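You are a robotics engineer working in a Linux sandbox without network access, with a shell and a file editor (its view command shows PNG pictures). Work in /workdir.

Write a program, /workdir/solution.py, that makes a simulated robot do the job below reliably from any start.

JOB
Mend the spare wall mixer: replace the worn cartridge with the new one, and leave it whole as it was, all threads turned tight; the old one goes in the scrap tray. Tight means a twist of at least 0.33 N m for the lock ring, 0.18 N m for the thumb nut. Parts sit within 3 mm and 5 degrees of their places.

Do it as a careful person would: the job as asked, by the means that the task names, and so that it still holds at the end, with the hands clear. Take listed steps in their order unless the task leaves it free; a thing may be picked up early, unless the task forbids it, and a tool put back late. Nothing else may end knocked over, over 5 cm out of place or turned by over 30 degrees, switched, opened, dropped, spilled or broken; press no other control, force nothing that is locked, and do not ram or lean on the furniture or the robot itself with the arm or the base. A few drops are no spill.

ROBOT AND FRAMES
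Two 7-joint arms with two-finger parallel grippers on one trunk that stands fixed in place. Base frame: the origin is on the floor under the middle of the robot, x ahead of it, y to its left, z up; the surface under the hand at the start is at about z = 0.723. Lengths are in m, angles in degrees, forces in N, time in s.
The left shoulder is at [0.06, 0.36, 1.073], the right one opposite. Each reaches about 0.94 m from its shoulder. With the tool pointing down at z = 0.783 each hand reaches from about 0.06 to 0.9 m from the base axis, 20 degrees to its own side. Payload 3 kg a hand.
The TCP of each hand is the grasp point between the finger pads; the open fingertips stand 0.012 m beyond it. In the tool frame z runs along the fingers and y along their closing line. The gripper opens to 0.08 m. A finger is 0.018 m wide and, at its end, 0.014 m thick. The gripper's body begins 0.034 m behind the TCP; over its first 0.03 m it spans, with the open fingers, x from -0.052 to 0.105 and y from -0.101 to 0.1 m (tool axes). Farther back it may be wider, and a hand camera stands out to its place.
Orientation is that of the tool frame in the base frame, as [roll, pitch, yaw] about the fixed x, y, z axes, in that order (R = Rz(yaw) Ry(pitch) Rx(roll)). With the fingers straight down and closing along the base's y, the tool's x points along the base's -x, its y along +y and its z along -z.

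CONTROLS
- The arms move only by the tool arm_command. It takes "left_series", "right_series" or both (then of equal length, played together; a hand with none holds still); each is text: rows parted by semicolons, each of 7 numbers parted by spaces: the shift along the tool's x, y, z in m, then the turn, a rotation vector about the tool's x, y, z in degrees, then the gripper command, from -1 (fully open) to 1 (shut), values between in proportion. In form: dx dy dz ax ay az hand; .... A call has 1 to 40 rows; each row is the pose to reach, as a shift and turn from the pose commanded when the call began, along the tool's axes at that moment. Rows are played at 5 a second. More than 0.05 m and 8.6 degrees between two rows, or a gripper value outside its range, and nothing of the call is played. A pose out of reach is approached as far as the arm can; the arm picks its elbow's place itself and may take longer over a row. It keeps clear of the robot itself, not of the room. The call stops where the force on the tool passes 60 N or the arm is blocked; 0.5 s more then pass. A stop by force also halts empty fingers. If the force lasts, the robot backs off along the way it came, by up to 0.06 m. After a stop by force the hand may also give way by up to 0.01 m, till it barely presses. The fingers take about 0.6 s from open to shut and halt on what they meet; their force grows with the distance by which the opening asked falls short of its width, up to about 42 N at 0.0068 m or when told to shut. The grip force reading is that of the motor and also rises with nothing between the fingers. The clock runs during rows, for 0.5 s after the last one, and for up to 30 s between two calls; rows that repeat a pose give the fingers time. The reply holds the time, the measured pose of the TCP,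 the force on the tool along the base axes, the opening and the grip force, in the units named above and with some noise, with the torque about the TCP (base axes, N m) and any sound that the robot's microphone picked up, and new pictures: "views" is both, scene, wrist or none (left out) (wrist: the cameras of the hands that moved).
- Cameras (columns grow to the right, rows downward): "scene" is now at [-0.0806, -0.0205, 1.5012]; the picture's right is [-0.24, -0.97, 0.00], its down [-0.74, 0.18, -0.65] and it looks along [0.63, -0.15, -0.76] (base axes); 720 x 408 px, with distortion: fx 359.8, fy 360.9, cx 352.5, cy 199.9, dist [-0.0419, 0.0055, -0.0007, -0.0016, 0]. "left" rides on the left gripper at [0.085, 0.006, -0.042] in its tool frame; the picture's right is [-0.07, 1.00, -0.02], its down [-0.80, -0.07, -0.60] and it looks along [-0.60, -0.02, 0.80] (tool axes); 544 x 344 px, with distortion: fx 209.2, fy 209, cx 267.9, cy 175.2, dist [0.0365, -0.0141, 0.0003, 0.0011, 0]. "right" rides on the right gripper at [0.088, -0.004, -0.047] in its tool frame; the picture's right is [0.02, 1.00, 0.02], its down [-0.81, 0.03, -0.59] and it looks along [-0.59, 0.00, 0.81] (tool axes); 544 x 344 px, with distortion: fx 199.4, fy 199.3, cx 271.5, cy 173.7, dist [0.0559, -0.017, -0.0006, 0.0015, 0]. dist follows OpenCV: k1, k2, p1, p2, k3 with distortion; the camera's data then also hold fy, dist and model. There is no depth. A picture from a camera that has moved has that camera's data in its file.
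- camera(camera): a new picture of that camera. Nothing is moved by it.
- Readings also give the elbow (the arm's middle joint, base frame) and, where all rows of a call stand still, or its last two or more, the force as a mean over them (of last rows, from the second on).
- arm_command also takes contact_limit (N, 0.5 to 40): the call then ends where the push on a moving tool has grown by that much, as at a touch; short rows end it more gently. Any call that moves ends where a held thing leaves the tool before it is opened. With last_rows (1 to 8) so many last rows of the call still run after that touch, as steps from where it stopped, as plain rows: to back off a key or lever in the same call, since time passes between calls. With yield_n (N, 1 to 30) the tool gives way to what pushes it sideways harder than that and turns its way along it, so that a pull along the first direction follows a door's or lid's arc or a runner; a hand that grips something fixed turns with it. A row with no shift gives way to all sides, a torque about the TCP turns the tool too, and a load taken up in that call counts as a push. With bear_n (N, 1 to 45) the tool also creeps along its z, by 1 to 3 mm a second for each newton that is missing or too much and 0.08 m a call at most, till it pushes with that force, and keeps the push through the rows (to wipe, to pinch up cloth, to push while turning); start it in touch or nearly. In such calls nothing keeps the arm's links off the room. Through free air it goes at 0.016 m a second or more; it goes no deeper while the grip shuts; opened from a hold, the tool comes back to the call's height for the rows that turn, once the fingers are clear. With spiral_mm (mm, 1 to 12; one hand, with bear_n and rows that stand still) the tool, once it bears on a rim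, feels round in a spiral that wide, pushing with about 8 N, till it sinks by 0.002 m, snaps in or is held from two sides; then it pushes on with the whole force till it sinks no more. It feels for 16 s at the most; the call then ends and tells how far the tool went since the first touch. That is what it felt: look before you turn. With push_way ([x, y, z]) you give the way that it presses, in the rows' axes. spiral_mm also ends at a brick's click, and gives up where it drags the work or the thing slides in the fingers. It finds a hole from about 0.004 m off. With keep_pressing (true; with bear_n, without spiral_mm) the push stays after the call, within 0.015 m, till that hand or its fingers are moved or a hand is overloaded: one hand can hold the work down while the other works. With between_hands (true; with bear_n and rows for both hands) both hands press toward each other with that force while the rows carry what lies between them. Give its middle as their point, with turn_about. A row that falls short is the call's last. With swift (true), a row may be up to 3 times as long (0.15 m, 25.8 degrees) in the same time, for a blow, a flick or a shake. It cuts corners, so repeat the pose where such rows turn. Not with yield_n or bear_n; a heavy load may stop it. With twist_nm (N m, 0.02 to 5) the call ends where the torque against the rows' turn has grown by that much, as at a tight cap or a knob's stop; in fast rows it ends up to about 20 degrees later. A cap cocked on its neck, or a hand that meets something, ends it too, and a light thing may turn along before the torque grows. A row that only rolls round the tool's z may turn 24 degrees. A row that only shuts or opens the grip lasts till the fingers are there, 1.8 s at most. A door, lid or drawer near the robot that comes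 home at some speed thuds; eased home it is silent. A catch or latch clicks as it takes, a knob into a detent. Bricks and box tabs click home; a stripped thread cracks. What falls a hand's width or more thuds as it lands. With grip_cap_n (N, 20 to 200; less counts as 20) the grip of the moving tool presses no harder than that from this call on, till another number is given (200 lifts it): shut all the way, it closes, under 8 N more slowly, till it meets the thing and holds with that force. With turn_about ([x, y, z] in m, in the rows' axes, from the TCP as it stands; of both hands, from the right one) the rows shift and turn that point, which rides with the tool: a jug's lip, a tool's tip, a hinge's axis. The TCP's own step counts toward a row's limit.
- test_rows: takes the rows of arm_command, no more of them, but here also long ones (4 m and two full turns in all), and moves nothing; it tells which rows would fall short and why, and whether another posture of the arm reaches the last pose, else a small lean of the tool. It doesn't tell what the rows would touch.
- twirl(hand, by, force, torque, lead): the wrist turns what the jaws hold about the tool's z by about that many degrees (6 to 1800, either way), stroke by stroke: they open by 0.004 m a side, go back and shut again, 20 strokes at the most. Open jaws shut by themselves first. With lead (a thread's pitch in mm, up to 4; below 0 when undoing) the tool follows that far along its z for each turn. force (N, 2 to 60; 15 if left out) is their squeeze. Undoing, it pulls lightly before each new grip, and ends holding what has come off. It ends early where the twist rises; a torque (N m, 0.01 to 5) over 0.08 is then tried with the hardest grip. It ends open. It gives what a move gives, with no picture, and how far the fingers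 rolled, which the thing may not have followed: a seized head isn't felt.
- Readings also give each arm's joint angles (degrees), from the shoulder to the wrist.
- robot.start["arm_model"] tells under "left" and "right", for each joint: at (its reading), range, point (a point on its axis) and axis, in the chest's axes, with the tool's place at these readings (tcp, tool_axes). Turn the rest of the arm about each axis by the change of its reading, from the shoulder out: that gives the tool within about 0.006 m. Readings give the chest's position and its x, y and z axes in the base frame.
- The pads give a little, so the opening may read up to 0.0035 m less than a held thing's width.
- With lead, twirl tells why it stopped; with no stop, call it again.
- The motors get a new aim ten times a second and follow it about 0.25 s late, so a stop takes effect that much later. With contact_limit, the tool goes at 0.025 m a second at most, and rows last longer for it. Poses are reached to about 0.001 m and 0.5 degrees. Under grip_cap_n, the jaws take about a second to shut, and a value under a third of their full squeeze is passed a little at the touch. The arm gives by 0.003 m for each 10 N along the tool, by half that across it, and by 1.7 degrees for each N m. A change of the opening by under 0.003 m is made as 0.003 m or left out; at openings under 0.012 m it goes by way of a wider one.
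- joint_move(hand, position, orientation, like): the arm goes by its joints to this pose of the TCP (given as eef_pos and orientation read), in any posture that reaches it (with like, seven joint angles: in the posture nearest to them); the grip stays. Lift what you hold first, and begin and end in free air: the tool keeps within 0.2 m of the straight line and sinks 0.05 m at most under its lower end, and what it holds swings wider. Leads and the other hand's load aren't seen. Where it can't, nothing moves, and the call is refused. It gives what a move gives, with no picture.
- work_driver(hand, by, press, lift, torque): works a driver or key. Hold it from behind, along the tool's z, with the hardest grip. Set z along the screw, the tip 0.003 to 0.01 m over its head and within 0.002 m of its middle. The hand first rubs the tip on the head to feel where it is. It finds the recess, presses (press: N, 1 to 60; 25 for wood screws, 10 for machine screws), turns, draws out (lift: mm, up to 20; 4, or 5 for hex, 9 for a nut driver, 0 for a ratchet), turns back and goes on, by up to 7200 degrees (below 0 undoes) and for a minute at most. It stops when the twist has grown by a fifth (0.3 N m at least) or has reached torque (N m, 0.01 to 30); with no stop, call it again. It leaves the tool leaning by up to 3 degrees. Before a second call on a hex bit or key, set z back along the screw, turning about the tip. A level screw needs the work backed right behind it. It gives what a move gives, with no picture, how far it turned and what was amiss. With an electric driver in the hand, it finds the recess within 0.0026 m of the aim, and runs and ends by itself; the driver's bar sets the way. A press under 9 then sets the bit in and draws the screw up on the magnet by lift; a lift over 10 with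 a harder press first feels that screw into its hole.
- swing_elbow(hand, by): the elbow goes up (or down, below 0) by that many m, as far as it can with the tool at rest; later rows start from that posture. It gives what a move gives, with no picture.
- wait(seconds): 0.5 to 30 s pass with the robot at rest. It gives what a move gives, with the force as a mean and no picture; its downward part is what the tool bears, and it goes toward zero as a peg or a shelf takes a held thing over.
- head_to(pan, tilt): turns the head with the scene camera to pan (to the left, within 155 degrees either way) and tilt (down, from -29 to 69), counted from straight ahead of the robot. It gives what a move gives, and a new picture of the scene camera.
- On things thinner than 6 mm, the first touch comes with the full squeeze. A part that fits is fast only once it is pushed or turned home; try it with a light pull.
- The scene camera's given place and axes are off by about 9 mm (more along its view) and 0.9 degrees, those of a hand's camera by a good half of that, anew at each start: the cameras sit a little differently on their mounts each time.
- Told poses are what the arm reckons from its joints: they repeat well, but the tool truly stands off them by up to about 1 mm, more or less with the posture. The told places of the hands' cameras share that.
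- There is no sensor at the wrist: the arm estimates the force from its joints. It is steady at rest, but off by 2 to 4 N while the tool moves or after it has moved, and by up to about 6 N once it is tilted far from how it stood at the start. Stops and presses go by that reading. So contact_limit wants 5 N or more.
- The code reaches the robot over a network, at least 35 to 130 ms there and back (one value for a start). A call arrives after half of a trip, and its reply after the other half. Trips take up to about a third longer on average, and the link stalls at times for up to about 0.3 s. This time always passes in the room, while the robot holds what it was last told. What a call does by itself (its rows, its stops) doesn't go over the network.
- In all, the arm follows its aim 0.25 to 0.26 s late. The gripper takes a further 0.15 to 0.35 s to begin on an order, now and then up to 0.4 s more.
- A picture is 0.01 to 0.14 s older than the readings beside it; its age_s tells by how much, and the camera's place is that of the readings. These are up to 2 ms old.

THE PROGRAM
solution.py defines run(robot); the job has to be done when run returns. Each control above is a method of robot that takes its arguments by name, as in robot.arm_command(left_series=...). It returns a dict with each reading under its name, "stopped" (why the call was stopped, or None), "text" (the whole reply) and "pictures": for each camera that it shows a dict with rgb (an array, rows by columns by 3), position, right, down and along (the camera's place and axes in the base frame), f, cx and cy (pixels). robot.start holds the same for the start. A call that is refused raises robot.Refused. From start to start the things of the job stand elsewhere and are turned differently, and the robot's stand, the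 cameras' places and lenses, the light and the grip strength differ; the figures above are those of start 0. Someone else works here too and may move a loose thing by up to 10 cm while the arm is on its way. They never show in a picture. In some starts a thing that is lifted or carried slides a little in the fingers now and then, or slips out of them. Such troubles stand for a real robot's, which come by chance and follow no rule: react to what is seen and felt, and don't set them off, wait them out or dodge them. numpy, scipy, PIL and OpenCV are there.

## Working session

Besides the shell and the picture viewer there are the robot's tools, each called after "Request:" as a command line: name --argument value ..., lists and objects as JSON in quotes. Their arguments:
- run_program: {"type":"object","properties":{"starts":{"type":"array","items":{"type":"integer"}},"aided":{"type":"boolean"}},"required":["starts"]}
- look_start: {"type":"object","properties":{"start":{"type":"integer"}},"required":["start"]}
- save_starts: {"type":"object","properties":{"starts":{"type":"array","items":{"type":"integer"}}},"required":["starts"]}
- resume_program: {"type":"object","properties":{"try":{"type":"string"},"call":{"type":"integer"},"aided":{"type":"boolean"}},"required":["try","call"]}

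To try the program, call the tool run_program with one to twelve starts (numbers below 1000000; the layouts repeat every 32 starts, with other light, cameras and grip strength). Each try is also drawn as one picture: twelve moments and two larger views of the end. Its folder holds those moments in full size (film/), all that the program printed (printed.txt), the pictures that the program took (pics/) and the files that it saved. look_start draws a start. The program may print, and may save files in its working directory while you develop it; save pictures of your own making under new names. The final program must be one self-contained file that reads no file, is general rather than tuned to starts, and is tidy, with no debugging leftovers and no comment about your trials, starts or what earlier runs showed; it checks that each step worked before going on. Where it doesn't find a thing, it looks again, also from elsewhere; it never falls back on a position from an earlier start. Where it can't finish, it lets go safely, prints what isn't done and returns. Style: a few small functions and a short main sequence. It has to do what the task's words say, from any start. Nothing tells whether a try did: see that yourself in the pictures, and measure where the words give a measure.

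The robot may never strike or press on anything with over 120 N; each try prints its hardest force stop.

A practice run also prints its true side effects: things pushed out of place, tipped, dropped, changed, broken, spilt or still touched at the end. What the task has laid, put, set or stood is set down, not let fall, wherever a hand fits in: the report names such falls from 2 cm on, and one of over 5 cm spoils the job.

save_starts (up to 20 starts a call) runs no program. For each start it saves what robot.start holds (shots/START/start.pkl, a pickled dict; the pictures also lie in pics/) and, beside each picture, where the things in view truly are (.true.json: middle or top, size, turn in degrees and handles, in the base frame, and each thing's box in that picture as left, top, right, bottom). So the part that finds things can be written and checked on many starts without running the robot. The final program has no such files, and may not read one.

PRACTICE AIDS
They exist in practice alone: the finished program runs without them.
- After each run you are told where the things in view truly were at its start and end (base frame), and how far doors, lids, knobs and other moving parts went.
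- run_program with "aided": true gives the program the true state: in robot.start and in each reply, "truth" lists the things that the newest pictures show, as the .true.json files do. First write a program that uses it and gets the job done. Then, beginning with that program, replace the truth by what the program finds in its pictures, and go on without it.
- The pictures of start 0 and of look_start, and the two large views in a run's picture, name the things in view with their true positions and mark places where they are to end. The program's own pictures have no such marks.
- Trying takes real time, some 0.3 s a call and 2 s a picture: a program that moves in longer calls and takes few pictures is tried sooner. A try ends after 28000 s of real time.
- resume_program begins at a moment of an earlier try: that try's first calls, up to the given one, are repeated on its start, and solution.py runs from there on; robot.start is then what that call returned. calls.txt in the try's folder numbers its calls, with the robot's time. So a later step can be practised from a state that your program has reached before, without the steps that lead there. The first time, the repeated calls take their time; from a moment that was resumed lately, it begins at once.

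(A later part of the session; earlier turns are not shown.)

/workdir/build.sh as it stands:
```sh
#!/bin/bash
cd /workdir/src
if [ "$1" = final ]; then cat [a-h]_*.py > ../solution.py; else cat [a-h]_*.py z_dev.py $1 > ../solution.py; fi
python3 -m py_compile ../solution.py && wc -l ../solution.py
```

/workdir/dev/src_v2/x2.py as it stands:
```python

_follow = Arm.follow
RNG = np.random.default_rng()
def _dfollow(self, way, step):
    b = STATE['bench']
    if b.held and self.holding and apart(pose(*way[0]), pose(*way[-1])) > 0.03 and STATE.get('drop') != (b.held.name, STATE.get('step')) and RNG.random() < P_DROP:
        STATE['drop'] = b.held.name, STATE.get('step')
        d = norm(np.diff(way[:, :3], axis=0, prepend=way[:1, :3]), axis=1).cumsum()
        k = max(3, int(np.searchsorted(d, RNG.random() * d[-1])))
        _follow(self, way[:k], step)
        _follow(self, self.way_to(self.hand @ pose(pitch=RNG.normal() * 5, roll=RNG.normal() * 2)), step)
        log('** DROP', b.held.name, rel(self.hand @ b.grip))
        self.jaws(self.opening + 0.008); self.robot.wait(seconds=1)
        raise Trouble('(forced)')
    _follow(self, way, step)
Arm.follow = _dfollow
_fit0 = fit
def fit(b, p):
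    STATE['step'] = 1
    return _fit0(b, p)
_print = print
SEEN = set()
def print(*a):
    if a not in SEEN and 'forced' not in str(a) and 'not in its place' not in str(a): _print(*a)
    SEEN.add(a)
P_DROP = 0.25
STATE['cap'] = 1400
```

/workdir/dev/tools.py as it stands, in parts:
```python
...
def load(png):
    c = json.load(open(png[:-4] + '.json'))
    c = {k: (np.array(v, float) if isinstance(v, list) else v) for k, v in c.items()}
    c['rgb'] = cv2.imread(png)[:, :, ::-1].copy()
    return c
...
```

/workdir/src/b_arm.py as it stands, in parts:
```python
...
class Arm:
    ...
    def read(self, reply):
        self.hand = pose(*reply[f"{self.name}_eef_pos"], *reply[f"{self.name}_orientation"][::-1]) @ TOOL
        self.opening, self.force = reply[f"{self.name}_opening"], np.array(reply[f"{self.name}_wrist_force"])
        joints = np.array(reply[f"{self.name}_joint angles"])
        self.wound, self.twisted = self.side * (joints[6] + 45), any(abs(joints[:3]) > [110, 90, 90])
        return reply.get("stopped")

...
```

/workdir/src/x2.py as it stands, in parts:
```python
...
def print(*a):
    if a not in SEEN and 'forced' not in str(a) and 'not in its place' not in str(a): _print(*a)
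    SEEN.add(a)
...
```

```bash
cd /workdir; cat src/h_steps.py src/z_dev.py src/x2.py; cat dev/lg dev/ev dev/drops dev/jt.py; ls runs | tail -30
```

```text
# ---------------------------------------------------------------- the job

def take_off(bench, part):
    for _ in range(4):
        locate(bench, part)
        if not bench.on_mixer(part):
            return
        park(bench, part, bench.arms[:1])
    raise Trouble(f"the {part.name} is still on the mixer")


def spread_out(bench, parts):
    """Moves parts that have fallen close to something to free places, while the mixer is low."""
    for part in parts:
        if part.pose is None or room_around(bench, part)(part.pose) < 0.06:
            locate(bench, part)
            if put_aside(bench, part, bench.arms[:1]) or rake_out(bench, part):
                locate(bench, part)


def scrap(bench, part):
    for _ in range(6):
        find_tray(bench)
        locate(bench, part)
        if bench.over_tray(part.middle):
            return
        lays = [lay for lay in turned_round(pose(z=TRAY_FLOOR)) @ as_it_lies(part)
                if abs(placed(lay, part.shape.points)[:, 0]).max() < 39 * MM]
        if not shift(bench, part, bench.tray @ lays):
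            park(bench, part, bench.arms)
    raise Trouble(f"the {part.name} is not in the scrap tray")


def fetch(bench, part):
    """Takes the part in a grip for fitting, by way of the table if there is no such grip yet."""
    for _ in range(10):
        locate(bench, part)
        if not part.upright:
            tip_over(bench, part)
        elif plan := choose_grip(bench, part, turned_round(bench.seat(part), part.keyed), fitting=True):
            return pick_up(bench, part, *plan)
        else:
            park(bench, part, bench.arms)
    raise Trouble(f"no grip on the {part.name} serves")


def line_up(bench, part):
    """Brings the held part over the mixer, and looks where the two are by now. Gives the hand's pose at the seat."""
    arm, over = bench.arm, entry(bench, part) + CLEARANCE
    turn = pose() if part.keyed else pose(yaw=bearing(bench.grip[:, 0]))
    bench.carry(raised(bench.seat(part) @ turn, over))
    view, believed = arm.look(), arm.hand @ bench.grip
    fit_mixer(bench, [view], PLACE)
    found, score = fit_outline([view], part.shape, believed, [MM, MM, 3 * MM, 2 * part.keyed, 2, 0])
    if score > GOOD_MATCH:
        slide = numbers(inv(believed) @ found)
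        bench.grip = bench.grip @ pose(z=slide[2], yaw=slide[3] * (part.name == "lever"))
    return bench.seat(part) @ turn @ inv(bench.grip)


def insert(bench, part):
    """Lowers the held part on its seat, or on the start of its thread or push fit."""
    arm = bench.arm
    arm.settle(raised(line_up(bench, part), entry(bench, part) + 7 * MM), 0.2 * MM)
    for _ in range(4):
        arm.press(height_over_seat(bench) + 5 * MM, 7)
        if height_over_seat(bench) < part.proud + 5 * MM:
            return
        arm.play([arm.hand] * 3, bear_n=8, spiral_mm=3)
    raise Trouble(f"the {part.name} does not go down")


def tighten(bench, part):
    """Screws the part down in short bouts, so that the fingers stay deep and the palm clear of the stud."""
    arm, (pitch, torque) = bench.arm, part.thread
    arm.jaws(arm.opening + PLAY / 2)
    bench.held, part.pose = None, bench.seat(part)
    deepest = part.pose[2, 3] + part.holds[0][0]
    arm.press(arm.hand[2, 3] - deepest, 6)
    if deepest < bench.palm_on_stud:
        arm.push(5)
    start = pose(*bench.mixer[:2, 3], arm.hand[2, 3] + 2.1 * MM, bearing(arm.hand[:, 0]))
    for bout in range(14):
        arm.settle(start, 0.4 * MM)
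        if stopped := arm.twirl(by=240, lead=pitch, torque=torque):
            if bout < 2:
                break
            if "rose to the torque" in stopped:
                return
            start = raised(start, -0.5 * MM)
    raise Trouble(f"the {part.name} does not run down its thread and turn tight")


def check_seat(bench, part):
    if not measure(bench, part, bench.seat(part)):
        raise Trouble(f"the {part.name} is not on the mixer")
    offset = inv(bench.seat(part)) @ part.pose
    if norm(offset[:2, 3]) > 3 * MM or not -5 * MM < offset[2, 3] < 3 * MM or tilt_of(offset) > 7:
        raise Trouble(f"the {part.name} does not sit right")


def fit(bench, part):
    fetch(bench, part)
    insert(bench, part)
    if part.thread:
        tighten(bench, part)
    elif part.proud:
        bench.arm.push(PUSH_FIT)
    let_go(bench)
    check_seat(bench, part)


def persist(step, bench, *things, tries=6):
    """Does a step, and after a mishap frees the hand and begins it anew."""
    for attempt in range(1, tries + 1):
        try:
            if attempt > 1:
                free_hand(bench)
            return step(bench, *things)
        except (Trouble, bench.robot.Refused) as trouble:
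            if attempt == tries:
                raise Trouble(trouble) from trouble
            print(f"Setback: {trouble}.")


def take_stock(bench):
    find_mixer(bench)
    *fitted, new = bench.parts = make_parts(bench.unit)
    for part in fitted:
        part.pose = bench.seat(part)
    new.trace = placed(bench.mixer, [0, -0.1, 0])
    persist(find_tray, bench, tries=2)
    persist(search, bench, new, tries=2)


def mend(bench):
    nut, lever, sleeve, ring, worn, new = bench.parts
    for part in nut, lever, sleeve, ring:
        persist(take_off, bench, part)
    persist(scrap, bench, worn)
    persist(spread_out, bench, [ring, sleeve, lever, nut])
    for part in new, ring, sleeve, lever, nut:
        persist(fit, bench, part)
    persist(scrap, bench, worn)
    check_seat(bench, lever)
    if abs(bearing((inv(bench.mixer) @ lever.pose)[:, 0])) > 4.3:
        raise Trouble("the lever stands askew")


def withdraw(bench):
    if bench.mixer is not None:
        bench.travel(bench.arm.home)


def give_up(bench, trouble):
    print(f"The mixer is not mended: {trouble}.")
    with suppress(Trouble):
        persist(free_hand, bench, tries=2)
    for part in bench.parts:
        worn = part.name == "worn cartridge"
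        if part.pose is None or not (bench.over_tray(part.middle) if worn else bench.on_mixer(part)):
            print(f"The {part.name} is not in its place.")


def run(robot):
    bench = Bench(robot)
    try:
        take_stock(bench)
        persist(mend, bench, tries=2)
        print("The mixer is mended, and the worn cartridge is in the scrap tray.")
    except (Trouble, robot.Refused) as trouble:
        give_up(bench, trouble)
    with suppress(Trouble):
        persist(withdraw, bench, tries=2)


# ======== DEV ONLY ========
import pickle, time, traceback, warnings
warnings.simplefilter('ignore')
np.set_printoptions(precision=1, suppress=True, linewidth=220)
LOG, IMS, TRUE, STATE = [], [], {}, {'n': 0, 't': 0, 'bench': None, 'depth': 0}
NAMES = {'lever': 'mixer lever'}
def log(*a):
    LOG.append('%4d %6.1f ' % (STATE['n'], STATE['t']) + ' ' * STATE['depth'] + ' '.join(str(x) for x in a))
def rel(T):
    b = STATE['bench']; v = numbers(inv(b.mixer) @ T); v[:3] *= 1000
    return v
class Spy:
    def __init__(s, robot):
        s.robot, s.start, s.calls = robot, robot.start, []
        s.note(robot.start)
    def note(s, r):
        for t in r.get('truth') or []:
            o, b = TRUE.get(t['name']), STATE['bench']
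            held = bool(b and b.held and b.held.name in t['name'])
            if o and 'centre' in t and not held and not o['held'] and norm(np.subtract(o['centre'], t['centre'])) > 0.014:
                log('** MOVED', t['name'], 'since', o['n'], o['centre'], o['yaw'], '->', t['centre'], t['yaw'], t['tilt'], 'hand', b.arm.hand[:3, 3] * 1000)
            inhand = None
            if held and 'centre' in t and b.arm.name + '_eef_pos' in r:
                H = pose(*r[b.arm.name + '_eef_pos'], *r[b.arm.name + '_orientation'][::-1]) @ TOOL
                inhand = np.r_[placed(inv(H), t['centre']) * 1000, wrapped(t['yaw'] - bearing(H[:, 0])), t['tilt']]
                if o and o.get('inhand') is not None and b.arm.gap == 0:
                    d = inhand - o['inhand']; d[3] = wrapped(d[3])
                    if norm(d[:3]) > 1.8 or abs(d[3:]).max() > 2.5: log('** SLID', t['name'], d, 'open %.1f' % (1000 * r[b.arm.name + '_opening']))
            TRUE[t['name']] = dict(t, n=STATE['n'], held=held, inhand=inhand)
    def __getattr__(s, name):
        def f(**kw):
            if STATE['n'] > STATE.get('cap', 1000) and name != 'head_to': raise RuntimeError('too many calls')
            r = getattr(s.robot, name)(**kw)
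            STATE['n'] += 1; STATE['t'] = r.get('time', STATE['t']); s.note(r)
            b = STATE['bench']
            s.calls.append((STATE['n'], name, kw, {k: v for k, v in r.items() if k != 'pictures'}, b and dict(mixer=b.mixer, unit=b.unit, mount=b.arm.mount, hand=b.arm.hand, opening=b.arm.opening, held=b.held and b.held.name, grip=b.grip, tray=b.tray, poses={p.name: p.pose for p in b.parts})))
            for p in (r.get('pictures') or {}).values(): p['n'] = STATE['n']
            opts = {k: v for k, v in kw.items() if 'series' not in k and k != 'camera'}
            if name not in ('camera', 'head_to', 'test_rows') and (r.get('stopped') or opts):
                h = kw.get('hand') or ('left' if 'left_series' in kw else 'right')
                z = (r[h + '_eef_pos'][2] - b.mixer[2, 3]) * 1000 if b.mixer is not None else 0
                log('.', name, opts, 'z %.1f open %.1f' % (z, 1000 * r[h + '_opening']), 'F', r[h + '_wrist_force'], r.get('fingers rolled', ''), (r.get('stopped') or '').replace('the force on the tool changed by as much as was asked; the commanded pose now lies on the row\'s line, as far along as the tool got', 'TOUCH')[:260])
            if 'heard' in r['text']: log('** ', [l for l in r['text'].split('\n') if 'heard' in l])
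            return r
        return f
def draw(v, sh, T, size=260, text=''):
    eye = placed(inv(T), v.eye); m = sh.outline(eye) & ~sh.hides(sh.points, eye)
    uv = v.pixels(placed(T, sh.points[m])); d = v.pixels(placed(T, sh.points[m] + sh.spans[m] * .15)) - uv
    h, w = v.rgb.shape[:2]; q = np.clip(uv, 0, [w, h]); c = (q.max(0) + q.min(0)) / 2
    z = min(6, size / ((q.max(0) - q.min(0)).max() + 24))
    A = np.array([[-z, 0, size / 2 + z * c[0]], [0, -z, size / 2 + z * c[1]]])
    rgb = v.rgb.copy(); rgb[~v.free] *= [1, .8, .8]
    im = cv2.warpAffine(rgb, A, (size, size), flags=cv2.INTER_CUBIC).clip(0, 255); im = (255 * (im / 255) ** .65).astype(np.uint8)
    for a, b in zip((uv - d) @ A[:, :2].T + A[:, 2], (uv + d) @ A[:, :2].T + A[:, 2]):
        if abs(a).max() < 5000: cv2.line(im, tuple((a * 16).astype(int).tolist()), tuple((b * 16).astype(int).tolist()), (0, 255, 0), 1, cv2.LINE_AA, 4)
    cv2.putText(im, text, (3, 13), 0, .45, (255, 255, 0), 1)
    return im
def true_of(part):
    t = TRUE.get(NAMES.get(part.name, part.name)); b = STATE['bench']
    if not t: return ''
    c = placed(inv(b.mixer), [*t['centre'][:2], t['foot_top_z'][0]]) * 1000
    return 'TRUE@%d %s yaw %.0f tilt %s' % (t['n'], c, wrapped(t['yaw'] + 90 - bearing(b.mixer[:, 0])), t['tilt'])
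def wrap(name, after=None, before=None):
    f = globals()[name]
    def g(*a, **k):
        if before: log(name, before(*a, **k)); STATE['depth'] += 1
        t = time.process_time()
        try: r = f(*a, **k)
        except Trouble as e:
            log('!!', name, e); raise
        finally:
            if before: STATE['depth'] -= 1
        if after: log(name, '->', after(r, *a, **k), '(%.0fs)' % (time.process_time() - t) if time.process_time() - t > 3 else '')
        return r
    globals()[name] = g
def _fit(r, views, shape, guess, spread, *a, **k):
    part = [p for p in STATE['bench'].parts if p.shape is shape][0]
    try: IMS.append(draw(views[-1], shape, r[0], text='%d %s %.2f' % (views[-1].picture.get('n', 0), part.name, r[1])))
    except Exception: pass
    return '%s x%d %.2f at %s tilt %.0f %s' % (part.name, len(views), r[1], rel(r[0]), tilt_of(r[0]), true_of(part))
wrap('fit_outline', _fit)
wrap('fit_mixer', lambda r, b, v, u: '%s %s s %.3f mount %s' % (r, np.round(numbers(b.mixer)[:4] * [1000, 1000, 1000, 1], 2).tolist(), b.unit * 1000, None if b.arm.mount is None else b.arm.mount * 1000))
wrap('spot_tray', lambda r, b, v: '%s true %s' % (None if r is None else numbers(r)[:4] * [1000, 1000, 1000, 1], [TRUE.get('scrap tray', {}).get(k) for k in ('centre', 'yaw')]))
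wrap('choose_grip', lambda r, *a, **k: r and '%s %s w %.1f' % (r[0].name, rel(r[1]), r[2] * 1000))
wrap("measure", lambda r, b, p, *a: r and 'MEASURED %s %s tilt %.0f %s' % (p.name, rel(p.pose), tilt_of(p.pose), true_of(p)))
wrap('grasp', lambda r, b, *a: 'opening %.1f' % (b.arm.opening * 1000))
for _n in ('take_off', 'scrap', 'fit', 'park', 'insert', 'locate', 'tip_over', 'search', 'clear_around', 'rake_out'): wrap(_n, before=lambda b, p, *a, **k: p.name)
wrap('set_down', before=lambda b, g: rel(g))
_push = Arm.push
def _lpush(self, force):
    n = len(self.robot.calls); _push(self, force)
    log('push', ' | '.join('%.1f %.0f,%.0f,%.0f' % (1000 * (c[3][self.name + '_eef_pos'][2] - STATE['bench'].mixer[2, 3]), *c[3][self.name + '_wrist_force']) for c in self.robot.calls[n:]))
Arm.push = _lpush
_init = Bench.__init__
def _binit(self, robot):
    _init(self, robot); STATE['bench'] = self
Bench.__init__ = _binit
_run = run
def run(robot):
    spy = Spy(robot); spy.Refused = robot.Refused; t = time.process_time()
    try: _run(spy)
    except Exception: log(traceback.format_exc()); print(traceback.format_exc()[-100:])
    try:
        spy.head_to(pan=5, tilt=52)
        for p in STATE['bench'].parts: log('END', p.name, 'seat %.1f' % (p.seat * 1000), true_of(p))
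    except Exception: log(traceback.format_exc())
    print('calls', STATE['n'], 'time', STATE['t'], 'cpu %.0f' % (time.process_time() - t))
    open('log.txt', 'w').write('\n'.join(LOG) + '\n')
    pickle.dump(spy.calls, open('calls.pkl', 'wb'))
    for k in range(0, len(IMS), 35):
        ims = IMS[k:k + 35]; ims += [np.zeros_like(ims[0])] * (-len(ims) % 7)
        cv2.imwrite('fits%d.jpg' % (k // 35), np.vstack([np.hstack(ims[j:j + 7]) for j in range(0, len(ims), 7)])[..., ::-1])

_follow = Arm.follow
RNG = np.random.default_rng()
def _dfollow(self, way, step):
    b = STATE['bench']
    way = paced(way)
    if b.held and self.holding and apart(pose(*way[0]), pose(*way[-1])) > 0.03 and STATE.get('drop') != (b.held.name, STATE.get('step')) and RNG.random() < P_DROP:
        STATE['drop'] = b.held.name, STATE.get('step')
        d = norm(np.diff(way[:, :3], axis=0, prepend=way[:1, :3]), axis=1).cumsum()
        k = max(3, int(np.searchsorted(d, RNG.random() * d[-1])))
        _follow(self, way[:k], step)
        _follow(self, self.way_to(self.hand @ pose(pitch=RNG.normal() * 5, roll=RNG.normal() * 2)), step)
        log('** DROP', b.held.name, rel(self.hand @ b.grip))
        self.jaws(self.opening + 0.008); self.robot.wait(seconds=1)
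        raise Trouble('(forced)')
    _follow(self, way, step)
Arm.follow = _dfollow
_fit0 = fit
def fit(b, p):
    STATE['step'] = 1
    return _fit0(b, p)
_print = print
SEEN = set()
def print(*a):
    if a not in SEEN and 'forced' not in str(a) and 'not in its place' not in str(a): _print(*a)
    SEEN.add(a)
P_DROP = 0.4
STATE['cap'] = 1300
#!/bin/bash
# lg RUN from to
awk -v a=${2:-0} -v b=${3:-99999} '($1+0>=a && $1+0<=b)' /workdir/runs/$1/log.txt | grep -v "measure -> True\| locate " | sed -e 's/  */ /g; s/\[ /[/g; s/fit_outline -> /FIT /; s/arm_command //; s/stopped in row [0-9]* ([a-z]* hand): //; s/.hand.: .[a-z]*., //; s/.contact_limit.: //; s/the commanded pose is now the measured one//' | cut -c1-${W:-200}
#!/bin/bash
# ev RUNPREFIX : events
for d in /workdir/runs/$1*; do r=$(basename $d); echo "== $r"; W=${W:-150} /workdir/dev/lg $r | grep -E "${2:-\*\*|!! (take_off|scrap|fit) |Error}" ; done
#!/bin/bash
for d in /workdir/runs/$1*; do r=$(basename $d); echo "== $r"; W=${W:-140} /workdir/dev/lg $r | awk '/\*\* DROP|left the tool/{print; w=1; next} w&&/MEASURED|nowhere/{sub(/measure -> MEASURED/,""); print "     " $0; w=0}' | sed 's/^ *\([0-9]*\) [0-9.]* /\1 /'; done
import pickle,glob,numpy as np,sys
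np.set_printoptions(precision=0,suppress=True,linewidth=200)
for d in sorted(glob.glob('/workdir/runs/'+sys.argv[1])):
    try: C=pickle.load(open(d+'/calls.pkl','rb'))
    except: continue
    out=[]
    for h in ('left','right'):
        J=np.array([c[3][h+'_joint angles'] for c in C if h+'_joint angles' in c[3]]); n=[c[0] for c in C if h+'_joint angles' in c[3]]
        bad=(abs(J[:,[0,2]])>100).any(1)
        if bad.any(): out.append(f'{h} first {n[bad.argmax()]} n={bad.sum()} min {J.min(0)[:3]} max {J.max(0)[:3]}')
    k=sum('out of reach' in c[3]['text'] for c in C)
    if out or k: print(d.split('/')[-1],'oor',k,*out)
027_start6
027_start9
028_start0
028_start1
028_start11
028_start13
028_start15
028_start3
028_start7
028_start8
029_start0
029_start1
029_start15
029_start17
029_start19
029_start2
029_start22
029_start24
029_start7
029_start8
030_start0
030_start1
030_start11
030_start15
030_start17
030_start19
030_start2
030_start22
030_start24
030_start3
```

```bash
cd /workdir; ./build.sh x2.py; ls runs | tail -3
```

```text
1461 ../solution.py
030_start22
030_start24
030_start3
```

Request:
run_program --starts '[0,17,19,22,24,5]' --aided true

```text
start 0: the program ran to its end; ended at 2642 s after 1302 calls; force stops 0; side effects: mx cover on the floor; picture: runs/031_start0/film.png
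truly, at the start (base frame, m): new cartridge middle [0.553, -0.01, 0.76], turned -176.0 degrees; cover sleeve middle [0.647, 0.049, 0.81], turned -96.0 degrees; mixer lever middle [0.612, 0.053, 0.837], turned -96.0 degrees; thumb nut middle [0.647, 0.049, 0.857], turned 34.0 degrees; scrap top [0.615, -0.297, 0.727], turned -96.0 degrees; scrap tray middle [0.615, -0.297, 0.737], turned -96.0 degrees
truly, at the end (base frame, m): new cartridge middle [0.553, -0.01, 0.76], turned -176.0 degrees; mixer lever middle [0.595, 0.276, 0.734], turned -95.0 degrees; lock ring middle [0.647, 0.049, 0.81], turned 109.0 degrees; thumb nut middle [0.523, 0.146, 0.732], turned 67.0 degrees; worn cartridge middle [0.645, 0.05, 0.822], turned -96.0 degrees; scrap top [0.615, -0.297, 0.727], turned -96.0 degrees; leaflet middle [0.955, 0.09, 0.849], turned -110.0 degrees; scrap tray middle [0.615, -0.297, 0.737], turned -96.0 degrees
Setback: the cover sleeve is nowhere to be seen.
                                  ^^^^^^^^^^^^^^^^^^^^^^^^^^^^^^^^^^^^
RuntimeError: too many calls

calls 1302 time 2641.8 cpu 411

start 17: the program ran to its end; ended at 2584 s after 1302 calls; force stops 0; side effects: mx cover on the floor; picture: runs/031_start17/film.png
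truly, at the start (base frame, m): new cartridge middle [0.534, -0.05, 0.769], turned -109.0 degrees; cover sleeve middle [0.694, 0.078, 0.821], turned -100.0 degrees; mixer lever middle [0.658, 0.084, 0.85], turned -100.0 degrees; thumb nut middle [0.694, 0.078, 0.87], turned -12.0 degrees; scrap top [0.676, -0.234, 0.734], turned 124.0 degrees; scrap tray middle [0.676, -0.234, 0.744], turned 124.0 degrees
truly, at the end (base frame, m): new cartridge middle [0.534, -0.05, 0.769], turned -109.0 degrees; mixer lever middle [0.476, 0.198, 0.74], turned -100.0 degrees; lock ring middle [0.694, 0.078, 0.821], turned 161.0 degrees; thumb nut middle [0.693, 0.302, 0.739], turned -11.0 degrees; worn cartridge middle [0.692, 0.078, 0.833], turned -100.0 degrees; scrap top [0.676, -0.234, 0.734], turned 124.0 degrees; scrap tray middle [0.676, -0.234, 0.744], turned 124.0 degrees
Setback: the cover sleeve is nowhere to be seen.
                                  ^^^^^^^^^^^^^^^^^^^^^^^^^^^^^^^^^^^^
RuntimeError: too many calls

calls 1302 time 2584.4 cpu 350

start 19: the program ran to its end; ended at 1583 s after 679 calls; force stops 0; side effects: none; picture: runs/031_start19/film.png
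truly, at the start (base frame, m): new cartridge middle [0.62, -0.237, 0.755], turned -74.0 degrees; cover sleeve middle [0.728, -0.03, 0.805], turned -105.0 degrees; mixer lever middle [0.695, -0.021, 0.832], turned -105.0 degrees; thumb nut middle [0.728, -0.03, 0.852], turned 62.0 degrees; scrap top [0.652, -0.364, 0.722], turned -100.0 degrees; scrap tray middle [0.652, -0.364, 0.731], turned -100.0 degrees
truly, at the end (base frame, m): new cartridge middle [0.727, -0.029, 0.816], turned -105.0 degrees; cover sleeve middle [0.729, -0.03, 0.805], turned -105.0 degrees; mixer lever middle [0.696, -0.02, 0.833], turned -106.0 degrees; thumb nut middle [0.728, -0.03, 0.851], turned 50.0 degrees; worn cartridge middle [0.648, -0.362, 0.759], turned -100.0 degrees; scrap top [0.653, -0.364, 0.722], turned -100.0 degrees
The mixer is mended, and the worn cartridge is in the scrap tray.
calls 679 time 1583.1 cpu 142

start 22: the program ran to its end; ended at 3005 s after 1277 calls; force stops 0; side effects: none; picture: runs/031_start22/film.png
truly, at the start (base frame, m): new cartridge middle [0.787, -0.174, 0.752], turned 101.0 degrees; cover sleeve middle [0.743, 0.025, 0.803], turned -99.0 degrees; mixer lever middle [0.708, 0.03, 0.832], turned -99.0 degrees; thumb nut middle [0.743, 0.025, 0.851], turned -99.0 degrees; scrap top [0.702, -0.318, 0.718], turned -108.0 degrees; scrap tray middle [0.702, -0.318, 0.728], turned -108.0 degrees
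truly, at the end (base frame, m): cover sleeve middle [0.743, 0.025, 0.803], turned -74.0 degrees; mixer lever middle [0.708, 0.031, 0.832], turned -100.0 degrees; thumb nut middle [0.743, 0.025, 0.851], turned 35.0 degrees; worn cartridge middle [0.699, -0.318, 0.756], turned -94.0 degrees; scrap top [0.702, -0.318, 0.718], turned -108.0 degrees
Setback: the part slipped out of the fingers.
The mixer is mended, and the worn cartridge is in the scrap tray.
calls 1277 time 3005.2 cpu 669

start 24: the program ran to its end; ended at 1826 s after 795 calls; force stops 0; side effects: none; picture: runs/031_start24/film.png
truly, at the start (base frame, m): new cartridge middle [0.657, 0.033, 0.764], turned -43.0 degrees; cover sleeve middle [0.772, 0.154, 0.813], turned -94.0 degrees; mixer lever middle [0.738, 0.156, 0.838], turned -94.0 degrees; thumb nut middle [0.772, 0.154, 0.859], turned 57.0 degrees; scrap top [0.788, -0.1, 0.731], turned 53.0 degrees; scrap tray middle [0.788, -0.1, 0.741], turned 53.0 degrees
truly, at the end (base frame, m): cover sleeve middle [0.772, 0.154, 0.813], turned -95.0 degrees; mixer lever middle [0.738, 0.157, 0.84], turned -95.0 degrees; thumb nut middle [0.772, 0.154, 0.858], turned 130.0 degrees; worn cartridge middle [0.781, -0.098, 0.767], turned -97.0 degrees; scrap top [0.788, -0.1, 0.731], turned 53.0 degrees
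The mixer is mended, and the worn cartridge is in the scrap tray.
calls 795 time 1826.0 cpu 182

start 5: the program ran to its end; ended at 1759 s after 793 calls; force stops 0; side effects: none; picture: runs/031_start5/film.png
truly, at the start (base frame, m): new cartridge middle [0.611, 0.115, 0.756], turned -5.0 degrees; cover sleeve middle [0.656, 0.275, 0.811], turned -86.0 degrees; mixer lever middle [0.619, 0.272, 0.841], turned -86.0 degrees; thumb nut middle [0.656, 0.275, 0.861], turned -86.0 degrees; scrap top [0.663, -0.051, 0.72], turned -68.0 degrees; scrap tray middle [0.663, -0.051, 0.729], turned -68.0 degrees
truly, at the end (base frame, m): cover sleeve middle [0.657, 0.274, 0.811], turned -86.0 degrees; mixer lever middle [0.62, 0.272, 0.841], turned -87.0 degrees; thumb nut middle [0.656, 0.275, 0.861], turned 179.0 degrees; worn cartridge middle [0.658, -0.058, 0.732], turned -106.0 degrees; scrap top [0.663, -0.051, 0.72], turned -68.0 degrees
Setback: the part slipped out of the fingers.
The mixer is mended, and the worn cartridge is in the scrap tray.
calls 793 time 1758.8 cpu 128
```

```bash
cd /workdir; dev/drops 031; python3 dev/jt.py '031_*'; grep -h "joint_move" runs/031_*/log.txt | cut -c1-250 | head -20; grep -c "Refused" runs/031_*/log.txt
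```

```text
== 031_start0
78 ** DROP thumb nut [-115.9 122.7 75.1 -0.1 -0.6 -1.2]
106  thumb nut [-132.4 83.4 -0.5 5.9 0. 0. ] tilt 0 TRUE@106 [-132.8 83.2 -0.8] yaw 163 tilt 0 
159 ** DROP cover sleeve [-33.8 -0.8 149.8 -0.1 5.2 -1.2]
526 !! search the cover sleeve is nowhere to be seen
== 031_start17
143 ** DROP cover sleeve [-51.8 -9.3 144.5 -0.1 5.7 -1.1]
483 !! search the cover sleeve is nowhere to be seen
== 031_start19
121 ** DROP lever [-74.1 -12.1 94. -0.5 8.8 -2.1]
142  lever [-72.6 -20.8 -0.5 -6.7 0. 0. ] tilt 0 TRUE@142 [-107.4 -16.1 1. ] yaw -8 tilt 0 (17s)
328 ** DROP new cartridge [-74. -19.9 31.1 6.8 1.6 -1.5]
343  new cartridge [-85. -29.4 1.5 11. 0. 0. ] tilt 0 TRUE@343 [-87.4 -29.5 1. ] yaw 11 tilt 0 (6s)
== 031_start22
122 ** DROP thumb nut [-106.1 173.3 15.1 -0.3 -13.2 -2.1]
137  thumb nut [-100.3 170.8 0.2 9.1 0. 0. ] tilt 0 TRUE@137 [-100.6 169.7 0. ] yaw -10 tilt 0 
156 ** DROP lever [-91.2 16. 50.3 0. -0. -0.5]
173  lever [-91.7 -2.7 0.1 -14.9 0. 0. ] tilt 0 TRUE@173 [-125.9 5.6 0. ] yaw -15 tilt 0 (16s)
244 ** DROP lock ring [-44.9 9.5 139.2 -0. 6.9 -2.7]
281  lock ring [-175.4 131.4 22.4 -166.5 90. 0. ] tilt 90 TRUE@281 [-189. 127.2 -6. ] yaw -166 tilt 90 (3s)
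502 ** DROP cover sleeve [-133.4 100.8 14.5 -7.2 6.3 0.9]
517  cover sleeve [-139.9 103.3 -0.2 9.1 0. 0. ] tilt 0 TRUE@517 [-139.5 102.7 0. ] yaw 5 tilt 0 (4s)
528 . {} z 49.6 open 5.1 F [1.4, -0.9, -0.2] the held thing left the tool; 
541  cover sleeve [-8.7 244.4 -0.3 9.1 0. 0. ] tilt 0 TRUE@541 [-8. 243.2 0. ] yaw 33 tilt 0 (4s)
623 ** DROP thumb nut [-124.2 16.5 15. 0.1 -4. -0.7]
643  thumb nut [-119.7 4.6 11.8 163.3 90. 0. ] tilt 90 TRUE@643 [-128.1 6.3 -6. ] yaw -14 tilt 88 
692 . {} z 73.3 open 0.0 F [0.4, -0.3, -0.4] the held thing left the tool; 
709  new cartridge [-155.5 -154.4 0.8 -32.9 0. 0. ] tilt 0 TRUE@709 [-157.1 -154.3 0. ] yaw -33 tilt 0 (6s)
796 ** DROP lock ring [-146. 134.2 14.7 -0.2 -0.3 2.9]
811  lock ring [-145.8 136. -0.9 9.1 0. 0. ] tilt 0 TRUE@811 [-145.7 135. -0.4] yaw -79 tilt 0 (4s)
880 . {} z 47.9 open 3.1 F [1.5, 0.0, 0.3] the held thing left the tool; 
893  cover sleeve [-123.4 151.6 0.1 9.1 0. 0. ] tilt 0 TRUE@893 [-123.2 150.8 0. ] yaw 25 tilt 0 (4s)
1043 ** DROP lever [-73. 7.7 71.1 0.7 5.1 1.1]
1060  lever [-72.5 -2.7 -0.6 -5.3 0. 0. ] tilt 0 TRUE@1060 [-107.2 -0.5 -0.2] yaw -6 tilt 0 (19s)
== 031_start24
82 ** DROP thumb nut [-115.8 122.9 76.9 -0. 1. 2.4]
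120  thumb nut [-66.9 340.3 17.4 -176.3 0. 180. ] tilt 180 TRUE@120 [-67.2 340.4 -0.2] yaw -93 tilt 180 
139 ** DROP lever [-33.3 6.8 133.7 -0.5 0.4 -2. ]
177  lever [-156.5 82.7 -0.3 140.1 0. 0. ] tilt 0 TRUE@177 [-131.2 61.7 -0.2] yaw 140 tilt 0 (18s)
515 ** DROP cover sleeve [-107.7 129.2 15.1 -0. -3. -1.4]
532  cover sleeve [-103.7 125.1 -0.2 3.7 0. 0. ] tilt 0 TRUE@532 [-103.4 125.4 -0.1] yaw -1 tilt 0 (5s)
621 ** DROP thumb nut [-67.7 339.9 26.9 -176.6 -9.1 -177.4]
636  thumb nut [-69.1 339.6 17.5 -176.3 0. 180. ] tilt 180 TRUE@636 [-69.3 339.4 0. ] yaw -86 tilt 180 (3s)
== 031_start5
89 ** DROP thumb nut [-157.4 80.9 55.4 -0.1 -0.1 3.7]
122  thumb nut [-157. 132. 19. 175.9 0. -180. ] tilt 180 TRUE@122 [-157.4 131.6 -0. ] yaw -177 tilt 180 (3s)
273 . {} z 103.8 open 0.0 F [0.4, 0.4, -1.5] the held thing left the tool; 
302  worn cartridge [-126.7 -52.3 13.4 103.2 90. 0. ] tilt 90 TRUE@302 [-136.8 -15.3 -7. ] yaw -77 tilt 90 (3s)
414 ** DROP new cartridge [-88. -191.7 15.2 48.4 -0.1 -3.1]
442  new cartridge [-82.5 -207.3 14. -42.4 90. 0. ] tilt 90 TRUE@442 [-55.3 -235.7 -7. ] yaw 137 tilt 90 (4s)
031_start22 oor 0 right first 699 n=451 min [-146.  -40.  -25.] max [ 57.  65. 136.]
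031_start24 oor 1
 393  827.7    . joint_move {'hand': 'right', 'position': [0.4494, -0.2494, 1.0798], 'orientation': [180, 0, 180], 'like': [15, -15, 5, 135, 0, 60, 20]} z 356.0 open 79.9 F [0.8, 2.1, -0.8]  
 431  890.4    . joint_move {'hand': 'left', 'position': [0.4512, 0.2497, 1.0796], 'orientation': [180, 0, 180], 'like': [15, -15, 5, 135, 0, 60, 20]} z 356.0 open 79.9 F [-1.0, 1.2, 0.1]  
 473  980.9    . joint_move {'hand': 'right', 'position': [0.4501, -0.2513, 1.0802], 'orientation': [180, 0, 180], 'like': [15, -15, 5, 135, 0, 60, 20]} z 356.4 open 79.9 F [0.6, 1.3, -0.1]  
 536 1109.2   . joint_move {'hand': 'left', 'position': [0.4498, 0.2501, 1.0806], 'orientation': [180, 0, 180], 'like': [15, -15, 5, 135, 0, 60, 20]} z 356.6 open 79.9 F [0.9, -0.7, -0.6]  
 747 1523.5    . joint_move {'hand': 'right', 'position': [0.4498, -0.2495, 1.0806], 'orientation': [180, 0, 180], 'like': [15, -15, 5, 135, 0, 60, 20]} z 357.1 open 79.6 F [-2.1, 1.5, 1.5]  
 761 1552.0    . joint_move {'hand': 'left', 'position': [0.4501, 0.2507, 1.0802], 'orientation': [180, 0, 180], 'like': [15, -15, 5, 135, 0, 60, 20]} z 356.1 open 79.9 F [-0.4, -0.3, -0.5]  
 775 1579.9    . joint_move {'hand': 'right', 'position': [0.4508, -0.2495, 1.0791], 'orientation': [180, 0, 180], 'like': [15, -15, 5, 135, 0, 60, 20]} z 355.3 open 79.6 F [-1.0, 1.7, 1.9]  
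 789 1606.6    . joint_move {'hand': 'left', 'position': [0.4497, 0.2497, 1.0796], 'orientation': [180, 0, 180], 'like': [15, -15, 5, 135, 0, 60, 20]} z 355.9 open 79.9 F [1.3, -1.0, -0.1]  
 825 1678.7    . joint_move {'hand': 'right', 'position': [0.4501, -0.2497, 1.0784], 'orientation': [180, 0, 180], 'like': [15, -15, 5, 135, 0, 60, 20]} z 354.5 open 79.6 F [-2.1, 2.8, -0.3]  
 888 1808.3   . joint_move {'hand': 'left', 'position': [0.4506, 0.2509, 1.0802], 'orientation': [180, 0, 180], 'like': [15, -15, 5, 135, 0, 60, 20]} z 356.8 open 79.9 F [1.0, 0.2, 1.0]  
1101 2236.0    . joint_move {'hand': 'right', 'position': [0.4506, -0.2499, 1.0801], 'orientation': [180, 0, 180], 'like': [15, -15, 5, 135, 0, 60, 20]} z 355.9 open 79.9 F [-0.5, 3.1, 2.0]  
1115 2263.9    . joint_move {'hand': 'left', 'position': [0.4497, 0.2493, 1.0802], 'orientation': [180, 0, 180], 'like': [15, -15, 5, 135, 0, 60, 20]} z 356.7 open 79.9 F [0.2, -0.8, -0.5]  
1157 2350.6    . joint_move {'hand': 'right', 'position': [0.4509, -0.25, 1.0793], 'orientation': [180, 0, 180], 'like': [15, -15, 5, 135, 0, 60, 20]} z 355.5 open 79.9 F [-0.1, 2.0, -0.3]  
1217 2476.5   . joint_move {'hand': 'left', 'position': [0.4493, 0.2495, 1.0799], 'orientation': [180, 0, 180], 'like': [15, -15, 5, 135, 0, 60, 20]} z 356.3 open 79.9 F [0.2, -0.7, 0.3]  
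 181  410.7    . joint_move {'hand': 'right', 'position': [0.4497, -0.2493, 1.0796], 'orientation': [180, 0, 180], 'like': [15, -15, 5, 135, 0, 60, 20]} z 349.3 open 80.0 F [0.1, 0.5, -0.9]  
 226  483.9    . joint_move {'hand': 'left', 'position': [0.451, 0.2492, 1.0795], 'orientation': [180, 0, 180], 'like': [15, -15, 5, 135, 0, 60, 20]} z 349.1 open 80.0 F [0.6, 0.4, -0.9]  
 243  518.7    . joint_move {'hand': 'right', 'position': [0.4502, -0.2495, 1.0809], 'orientation': [180, 0, 180], 'like': [15, -15, 5, 135, 0, 60, 20]} z 351.0 open 80.0 F [0.1, -0.5, -0.6]  
 271  573.7    . joint_move {'hand': 'left', 'position': [0.4498, 0.2498, 1.0799], 'orientation': [180, 0, 180], 'like': [15, -15, 5, 135, 0, 60, 20]} z 350.0 open 80.0 F [0.7, -0.2, -0.1]  
 310  654.1    . joint_move {'hand': 'right', 'position': [0.4507, -0.2499, 1.0795], 'orientation': [180, 0, 180], 'like': [15, -15, 5, 135, 0, 60, 20]} z 349.7 open 80.0 F [0.2, -0.1, 0.2]  
 338  708.4    . joint_move {'hand': 'left', 'position': [0.4493, 0.251, 1.0799], 'orientation': [180, 0, 180], 'like': [15, -15, 5, 135, 0, 60, 20]} z 350.2 open 80.0 F [-0.1, -0.2, -0.2]  
runs/031_start0/log.txt:0
runs/031_start17/log.txt:0
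runs/031_start19/log.txt:0
runs/031_start22/log.txt:0
runs/031_start24/log.txt:0
runs/031_start5/log.txt:0
```

View /workdir/runs/031_start0/film.png

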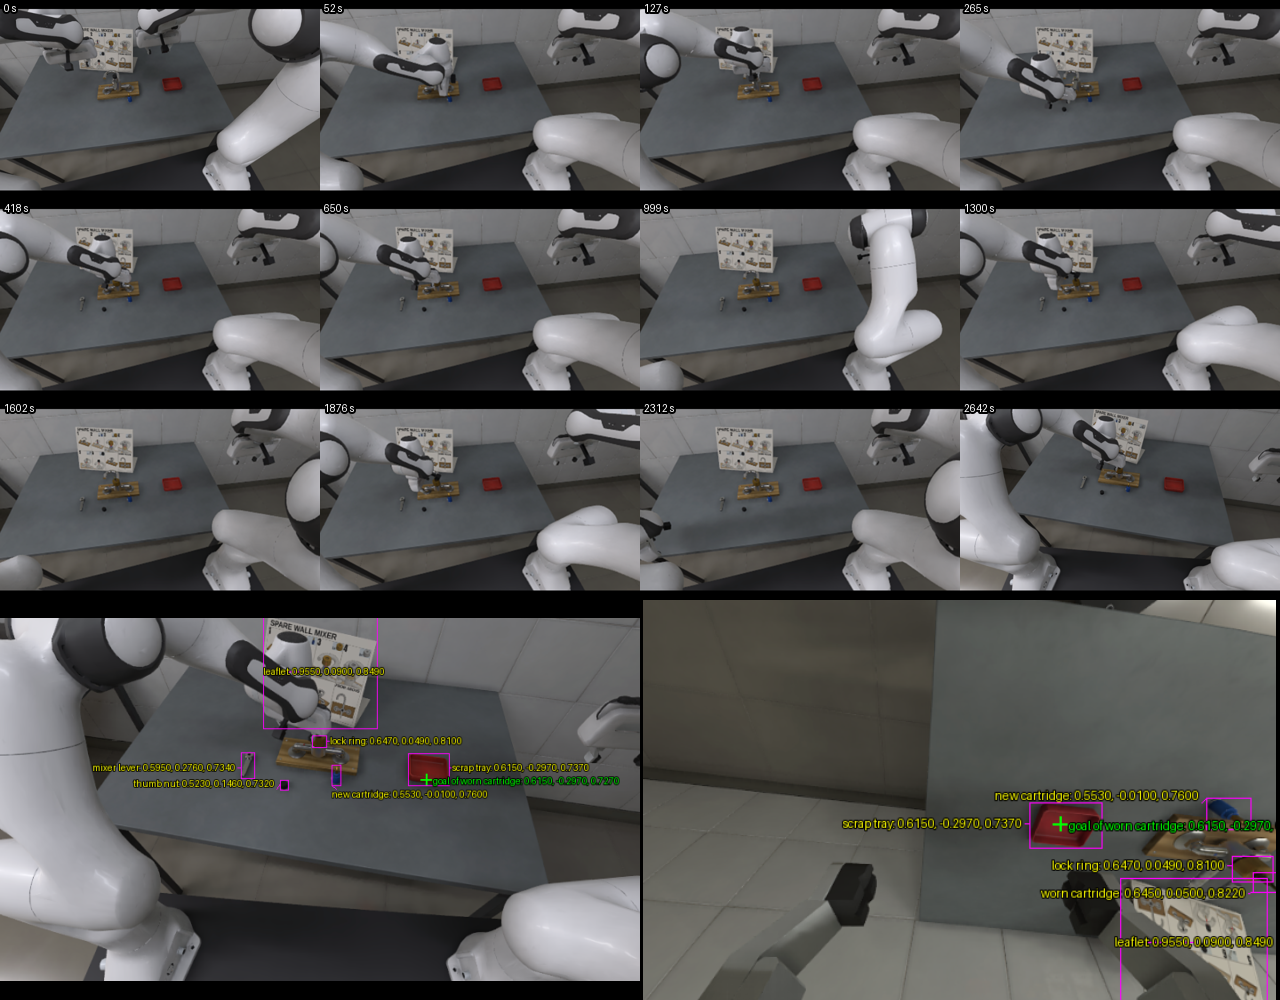

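```bash
cd /workdir; cat > dev/slips.py <<'EOF'
import pickle,glob,numpy as np,sys,re
from numpy.linalg import inv
from scipy.spatial.transform import Rotation
np.set_printoptions(precision=0,suppress=True,linewidth=200)
tot=0
for d in sorted(glob.glob('/workdir/runs/'+sys.argv[1])):
    try: C=pickle.load(open(d+'/calls.pkl','rb'))
    except Exception as e: continue
    tot+=1
    ok='is mended' in open(d+'/printed.txt').read()
    for c in C:
        if 'left the tool' in str(c[3].get('stopped')):
            b=c[4]
            if not b or b.get('mixer') is None: continue
            h='left' if 'left_series' in c[2] else 'right'
            p=(inv(b['mixer'])@np.r_[c[3][h+'_eef_pos'],1])[:3]*1000
            print(d.split('/')[-1],c[0],b['held'],p,'open %.0f'%(1000*c[3][h+'_opening']),'OK' if ok else 'FAIL')
print(tot)
EOF
python3 dev/slips.py '0[123]*'
```

```text
016_start1 133 cover sleeve [-80.  90. 207.] open 11 FAIL
022_start22 215 lock ring [  0.   1. 178.] open 32 FAIL
022_start22 235 lock ring [-126.  183.  185.] open 23 FAIL
022_start30 217 worn cartridge [-277.  148.  312.] open 0 FAIL
026_start12 307 lock ring [-181.   30.   44.] open 23 FAIL
026_start21 905 new cartridge [  2.  -0. 183.] open 0 FAIL
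026_start21 952 new cartridge [  3.   0. 183.] open 0 FAIL
026_start6 333 lock ring [-133.  -51.   45.] open 36 FAIL
027_start10 387 lever [-94. 105.  63.] open 0 OK
027_start31 379 cover sleeve [  1. 178.  49.] open 7 OK
027_start6 178 lock ring [  1.   0. 164.] open 36 FAIL
027_start9 439 lever [ -1.  77. 116.] open 0 OK
028_start1 1011 worn cartridge [-30. 184.  47.] open 16 FAIL
028_start7 1192 lever [-22. 175.  43.] open 0 FAIL
029_start0 1087 lock ring [-145.  -32.   59.] open 32 FAIL
029_start0 1347 thumb nut [-148.   35.   84.] open 0 FAIL
029_start19 268 lock ring [  0.   1. 157.] open 4 FAIL
030_start1 183 cover sleeve [  0.   0. 165.] open 46 OK
030_start11 116 lever [ -1.  -0. 162.] open 0 OK
030_start11 227 lock ring [-101.  143.   40.] open 22 OK
030_start11 414 lock ring [-117.   83.   42.] open 23 OK
030_start19 117 lever [  0.  -0. 160.] open 15 FAIL
030_start2 340 lever [-200.    1.   32.] open 0 OK
030_start22 182 cover sleeve [-45.   7. 175.] open 37 FAIL
030_start22 473 new cartridge [-90.  -9.  86.] open 0 FAIL
030_start24 277 worn cartridge [-196. -136.  103.] open 0 FAIL
031_start22 528 cover sleeve [-21. 241.  50.] open 5 OK
031_start22 692 new cartridge [-179. -136.   73.] open 0 OK
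031_start22 880 cover sleeve [-120.  130.   48.] open 3 OK
031_start5 273 worn cartridge [-119.  -82.  104.] open 0 OK
95
```

```bash
cd /workdir; python3 - <<'EOF'
import pickle,numpy as np
np.set_printoptions(precision=0,suppress=True,linewidth=200)
C=pickle.load(open('runs/031_start22/calls.pkl','rb'))
last=None
for c in C:
    if 'right_joint angles' in c[3] and 670<c[0]<1277:
        J=np.array(c[3]['right_joint angles'])
        if last is None or abs(J-last)[:3].max()>25 or c[1]=='joint_move':
            print(c[0],c[1],J,np.array(c[3]['right_eef_pos'])*1000,np.array(c[3]['right_orientation']), np.array(c[3]['right_elbow'])*1000); last=J
EOF
```

```text
671 arm_command [-23. -39.  -4. 153.  -3.  65. -25.] [ 360. -520. 1080.] [-180.    0. -180.] [ -64. -313. 1371.]
672 arm_command [ -8. -27.  22. 143.  11.  63.   7.] [ 450. -250. 1080.] [-180.    0.  180.] [ -11. -320. 1389.]
673 joint_move [ 13. -25.   3. 143.   1.  62.  15.] [ 450. -250. 1080.] [-180.    0.  180.] [   0. -370. 1394.]
674 arm_command [17. 47. -1. 84.  1. 49. 90.] [ 752. -169.  829.] [-180.    0.  105.] [ 336. -280. 1228.]
676 arm_command [ -5.  50.  26.  84. -26.  52. -55.] [ 752. -169.  830.] [-180.    0.  -96.] [ 353. -348. 1217.]
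696 arm_command [ -28.   41.   57.  119.  -35.   48. -104.] [544. -80. 855.] [-180.   10.  -25.] [ 306. -410. 1282.]
699 arm_command [-146.   63.  130.  149.  -43.   84.   11.] [ 360. -520. 1080.] [ 180.    0. -180.] [-118. -558. 1262.]
702 joint_move [-146.   63.  130.  149.  -43.   85.   11.] [ 360. -520. 1080.] [ 180.    0. -180.] [-118. -558. 1262.]
1252 arm_command [-114.   36.  136.  142.  -26.   68.   38.] [ 450. -250. 1081.] [-180.   -0.  180.] [  56. -509. 1363.]
1253 joint_move [ 13. -25.   2. 143.   1.  62.  15.] [ 450. -249. 1081.] [ 180.    0. -180.] [  -0. -371. 1394.]
1254 arm_command [  6.  26.  -3. 101.   5.  68.  10.] [ 660. -313.  935.] [-180.  -15.  171.] [ 272. -341. 1321.]
1263 arm_command [-15. -39. -12. 153.  -8.  66. -21.] [ 361. -520. 1081.] [ 180.    0. -180.] [ -76. -341. 1369.]
1266 joint_move [-15. -39. -12. 153.  -8.  66. -21.] [ 361. -520. 1080.] [-180.   -0. -180.] [ -75. -341. 1370.]
```

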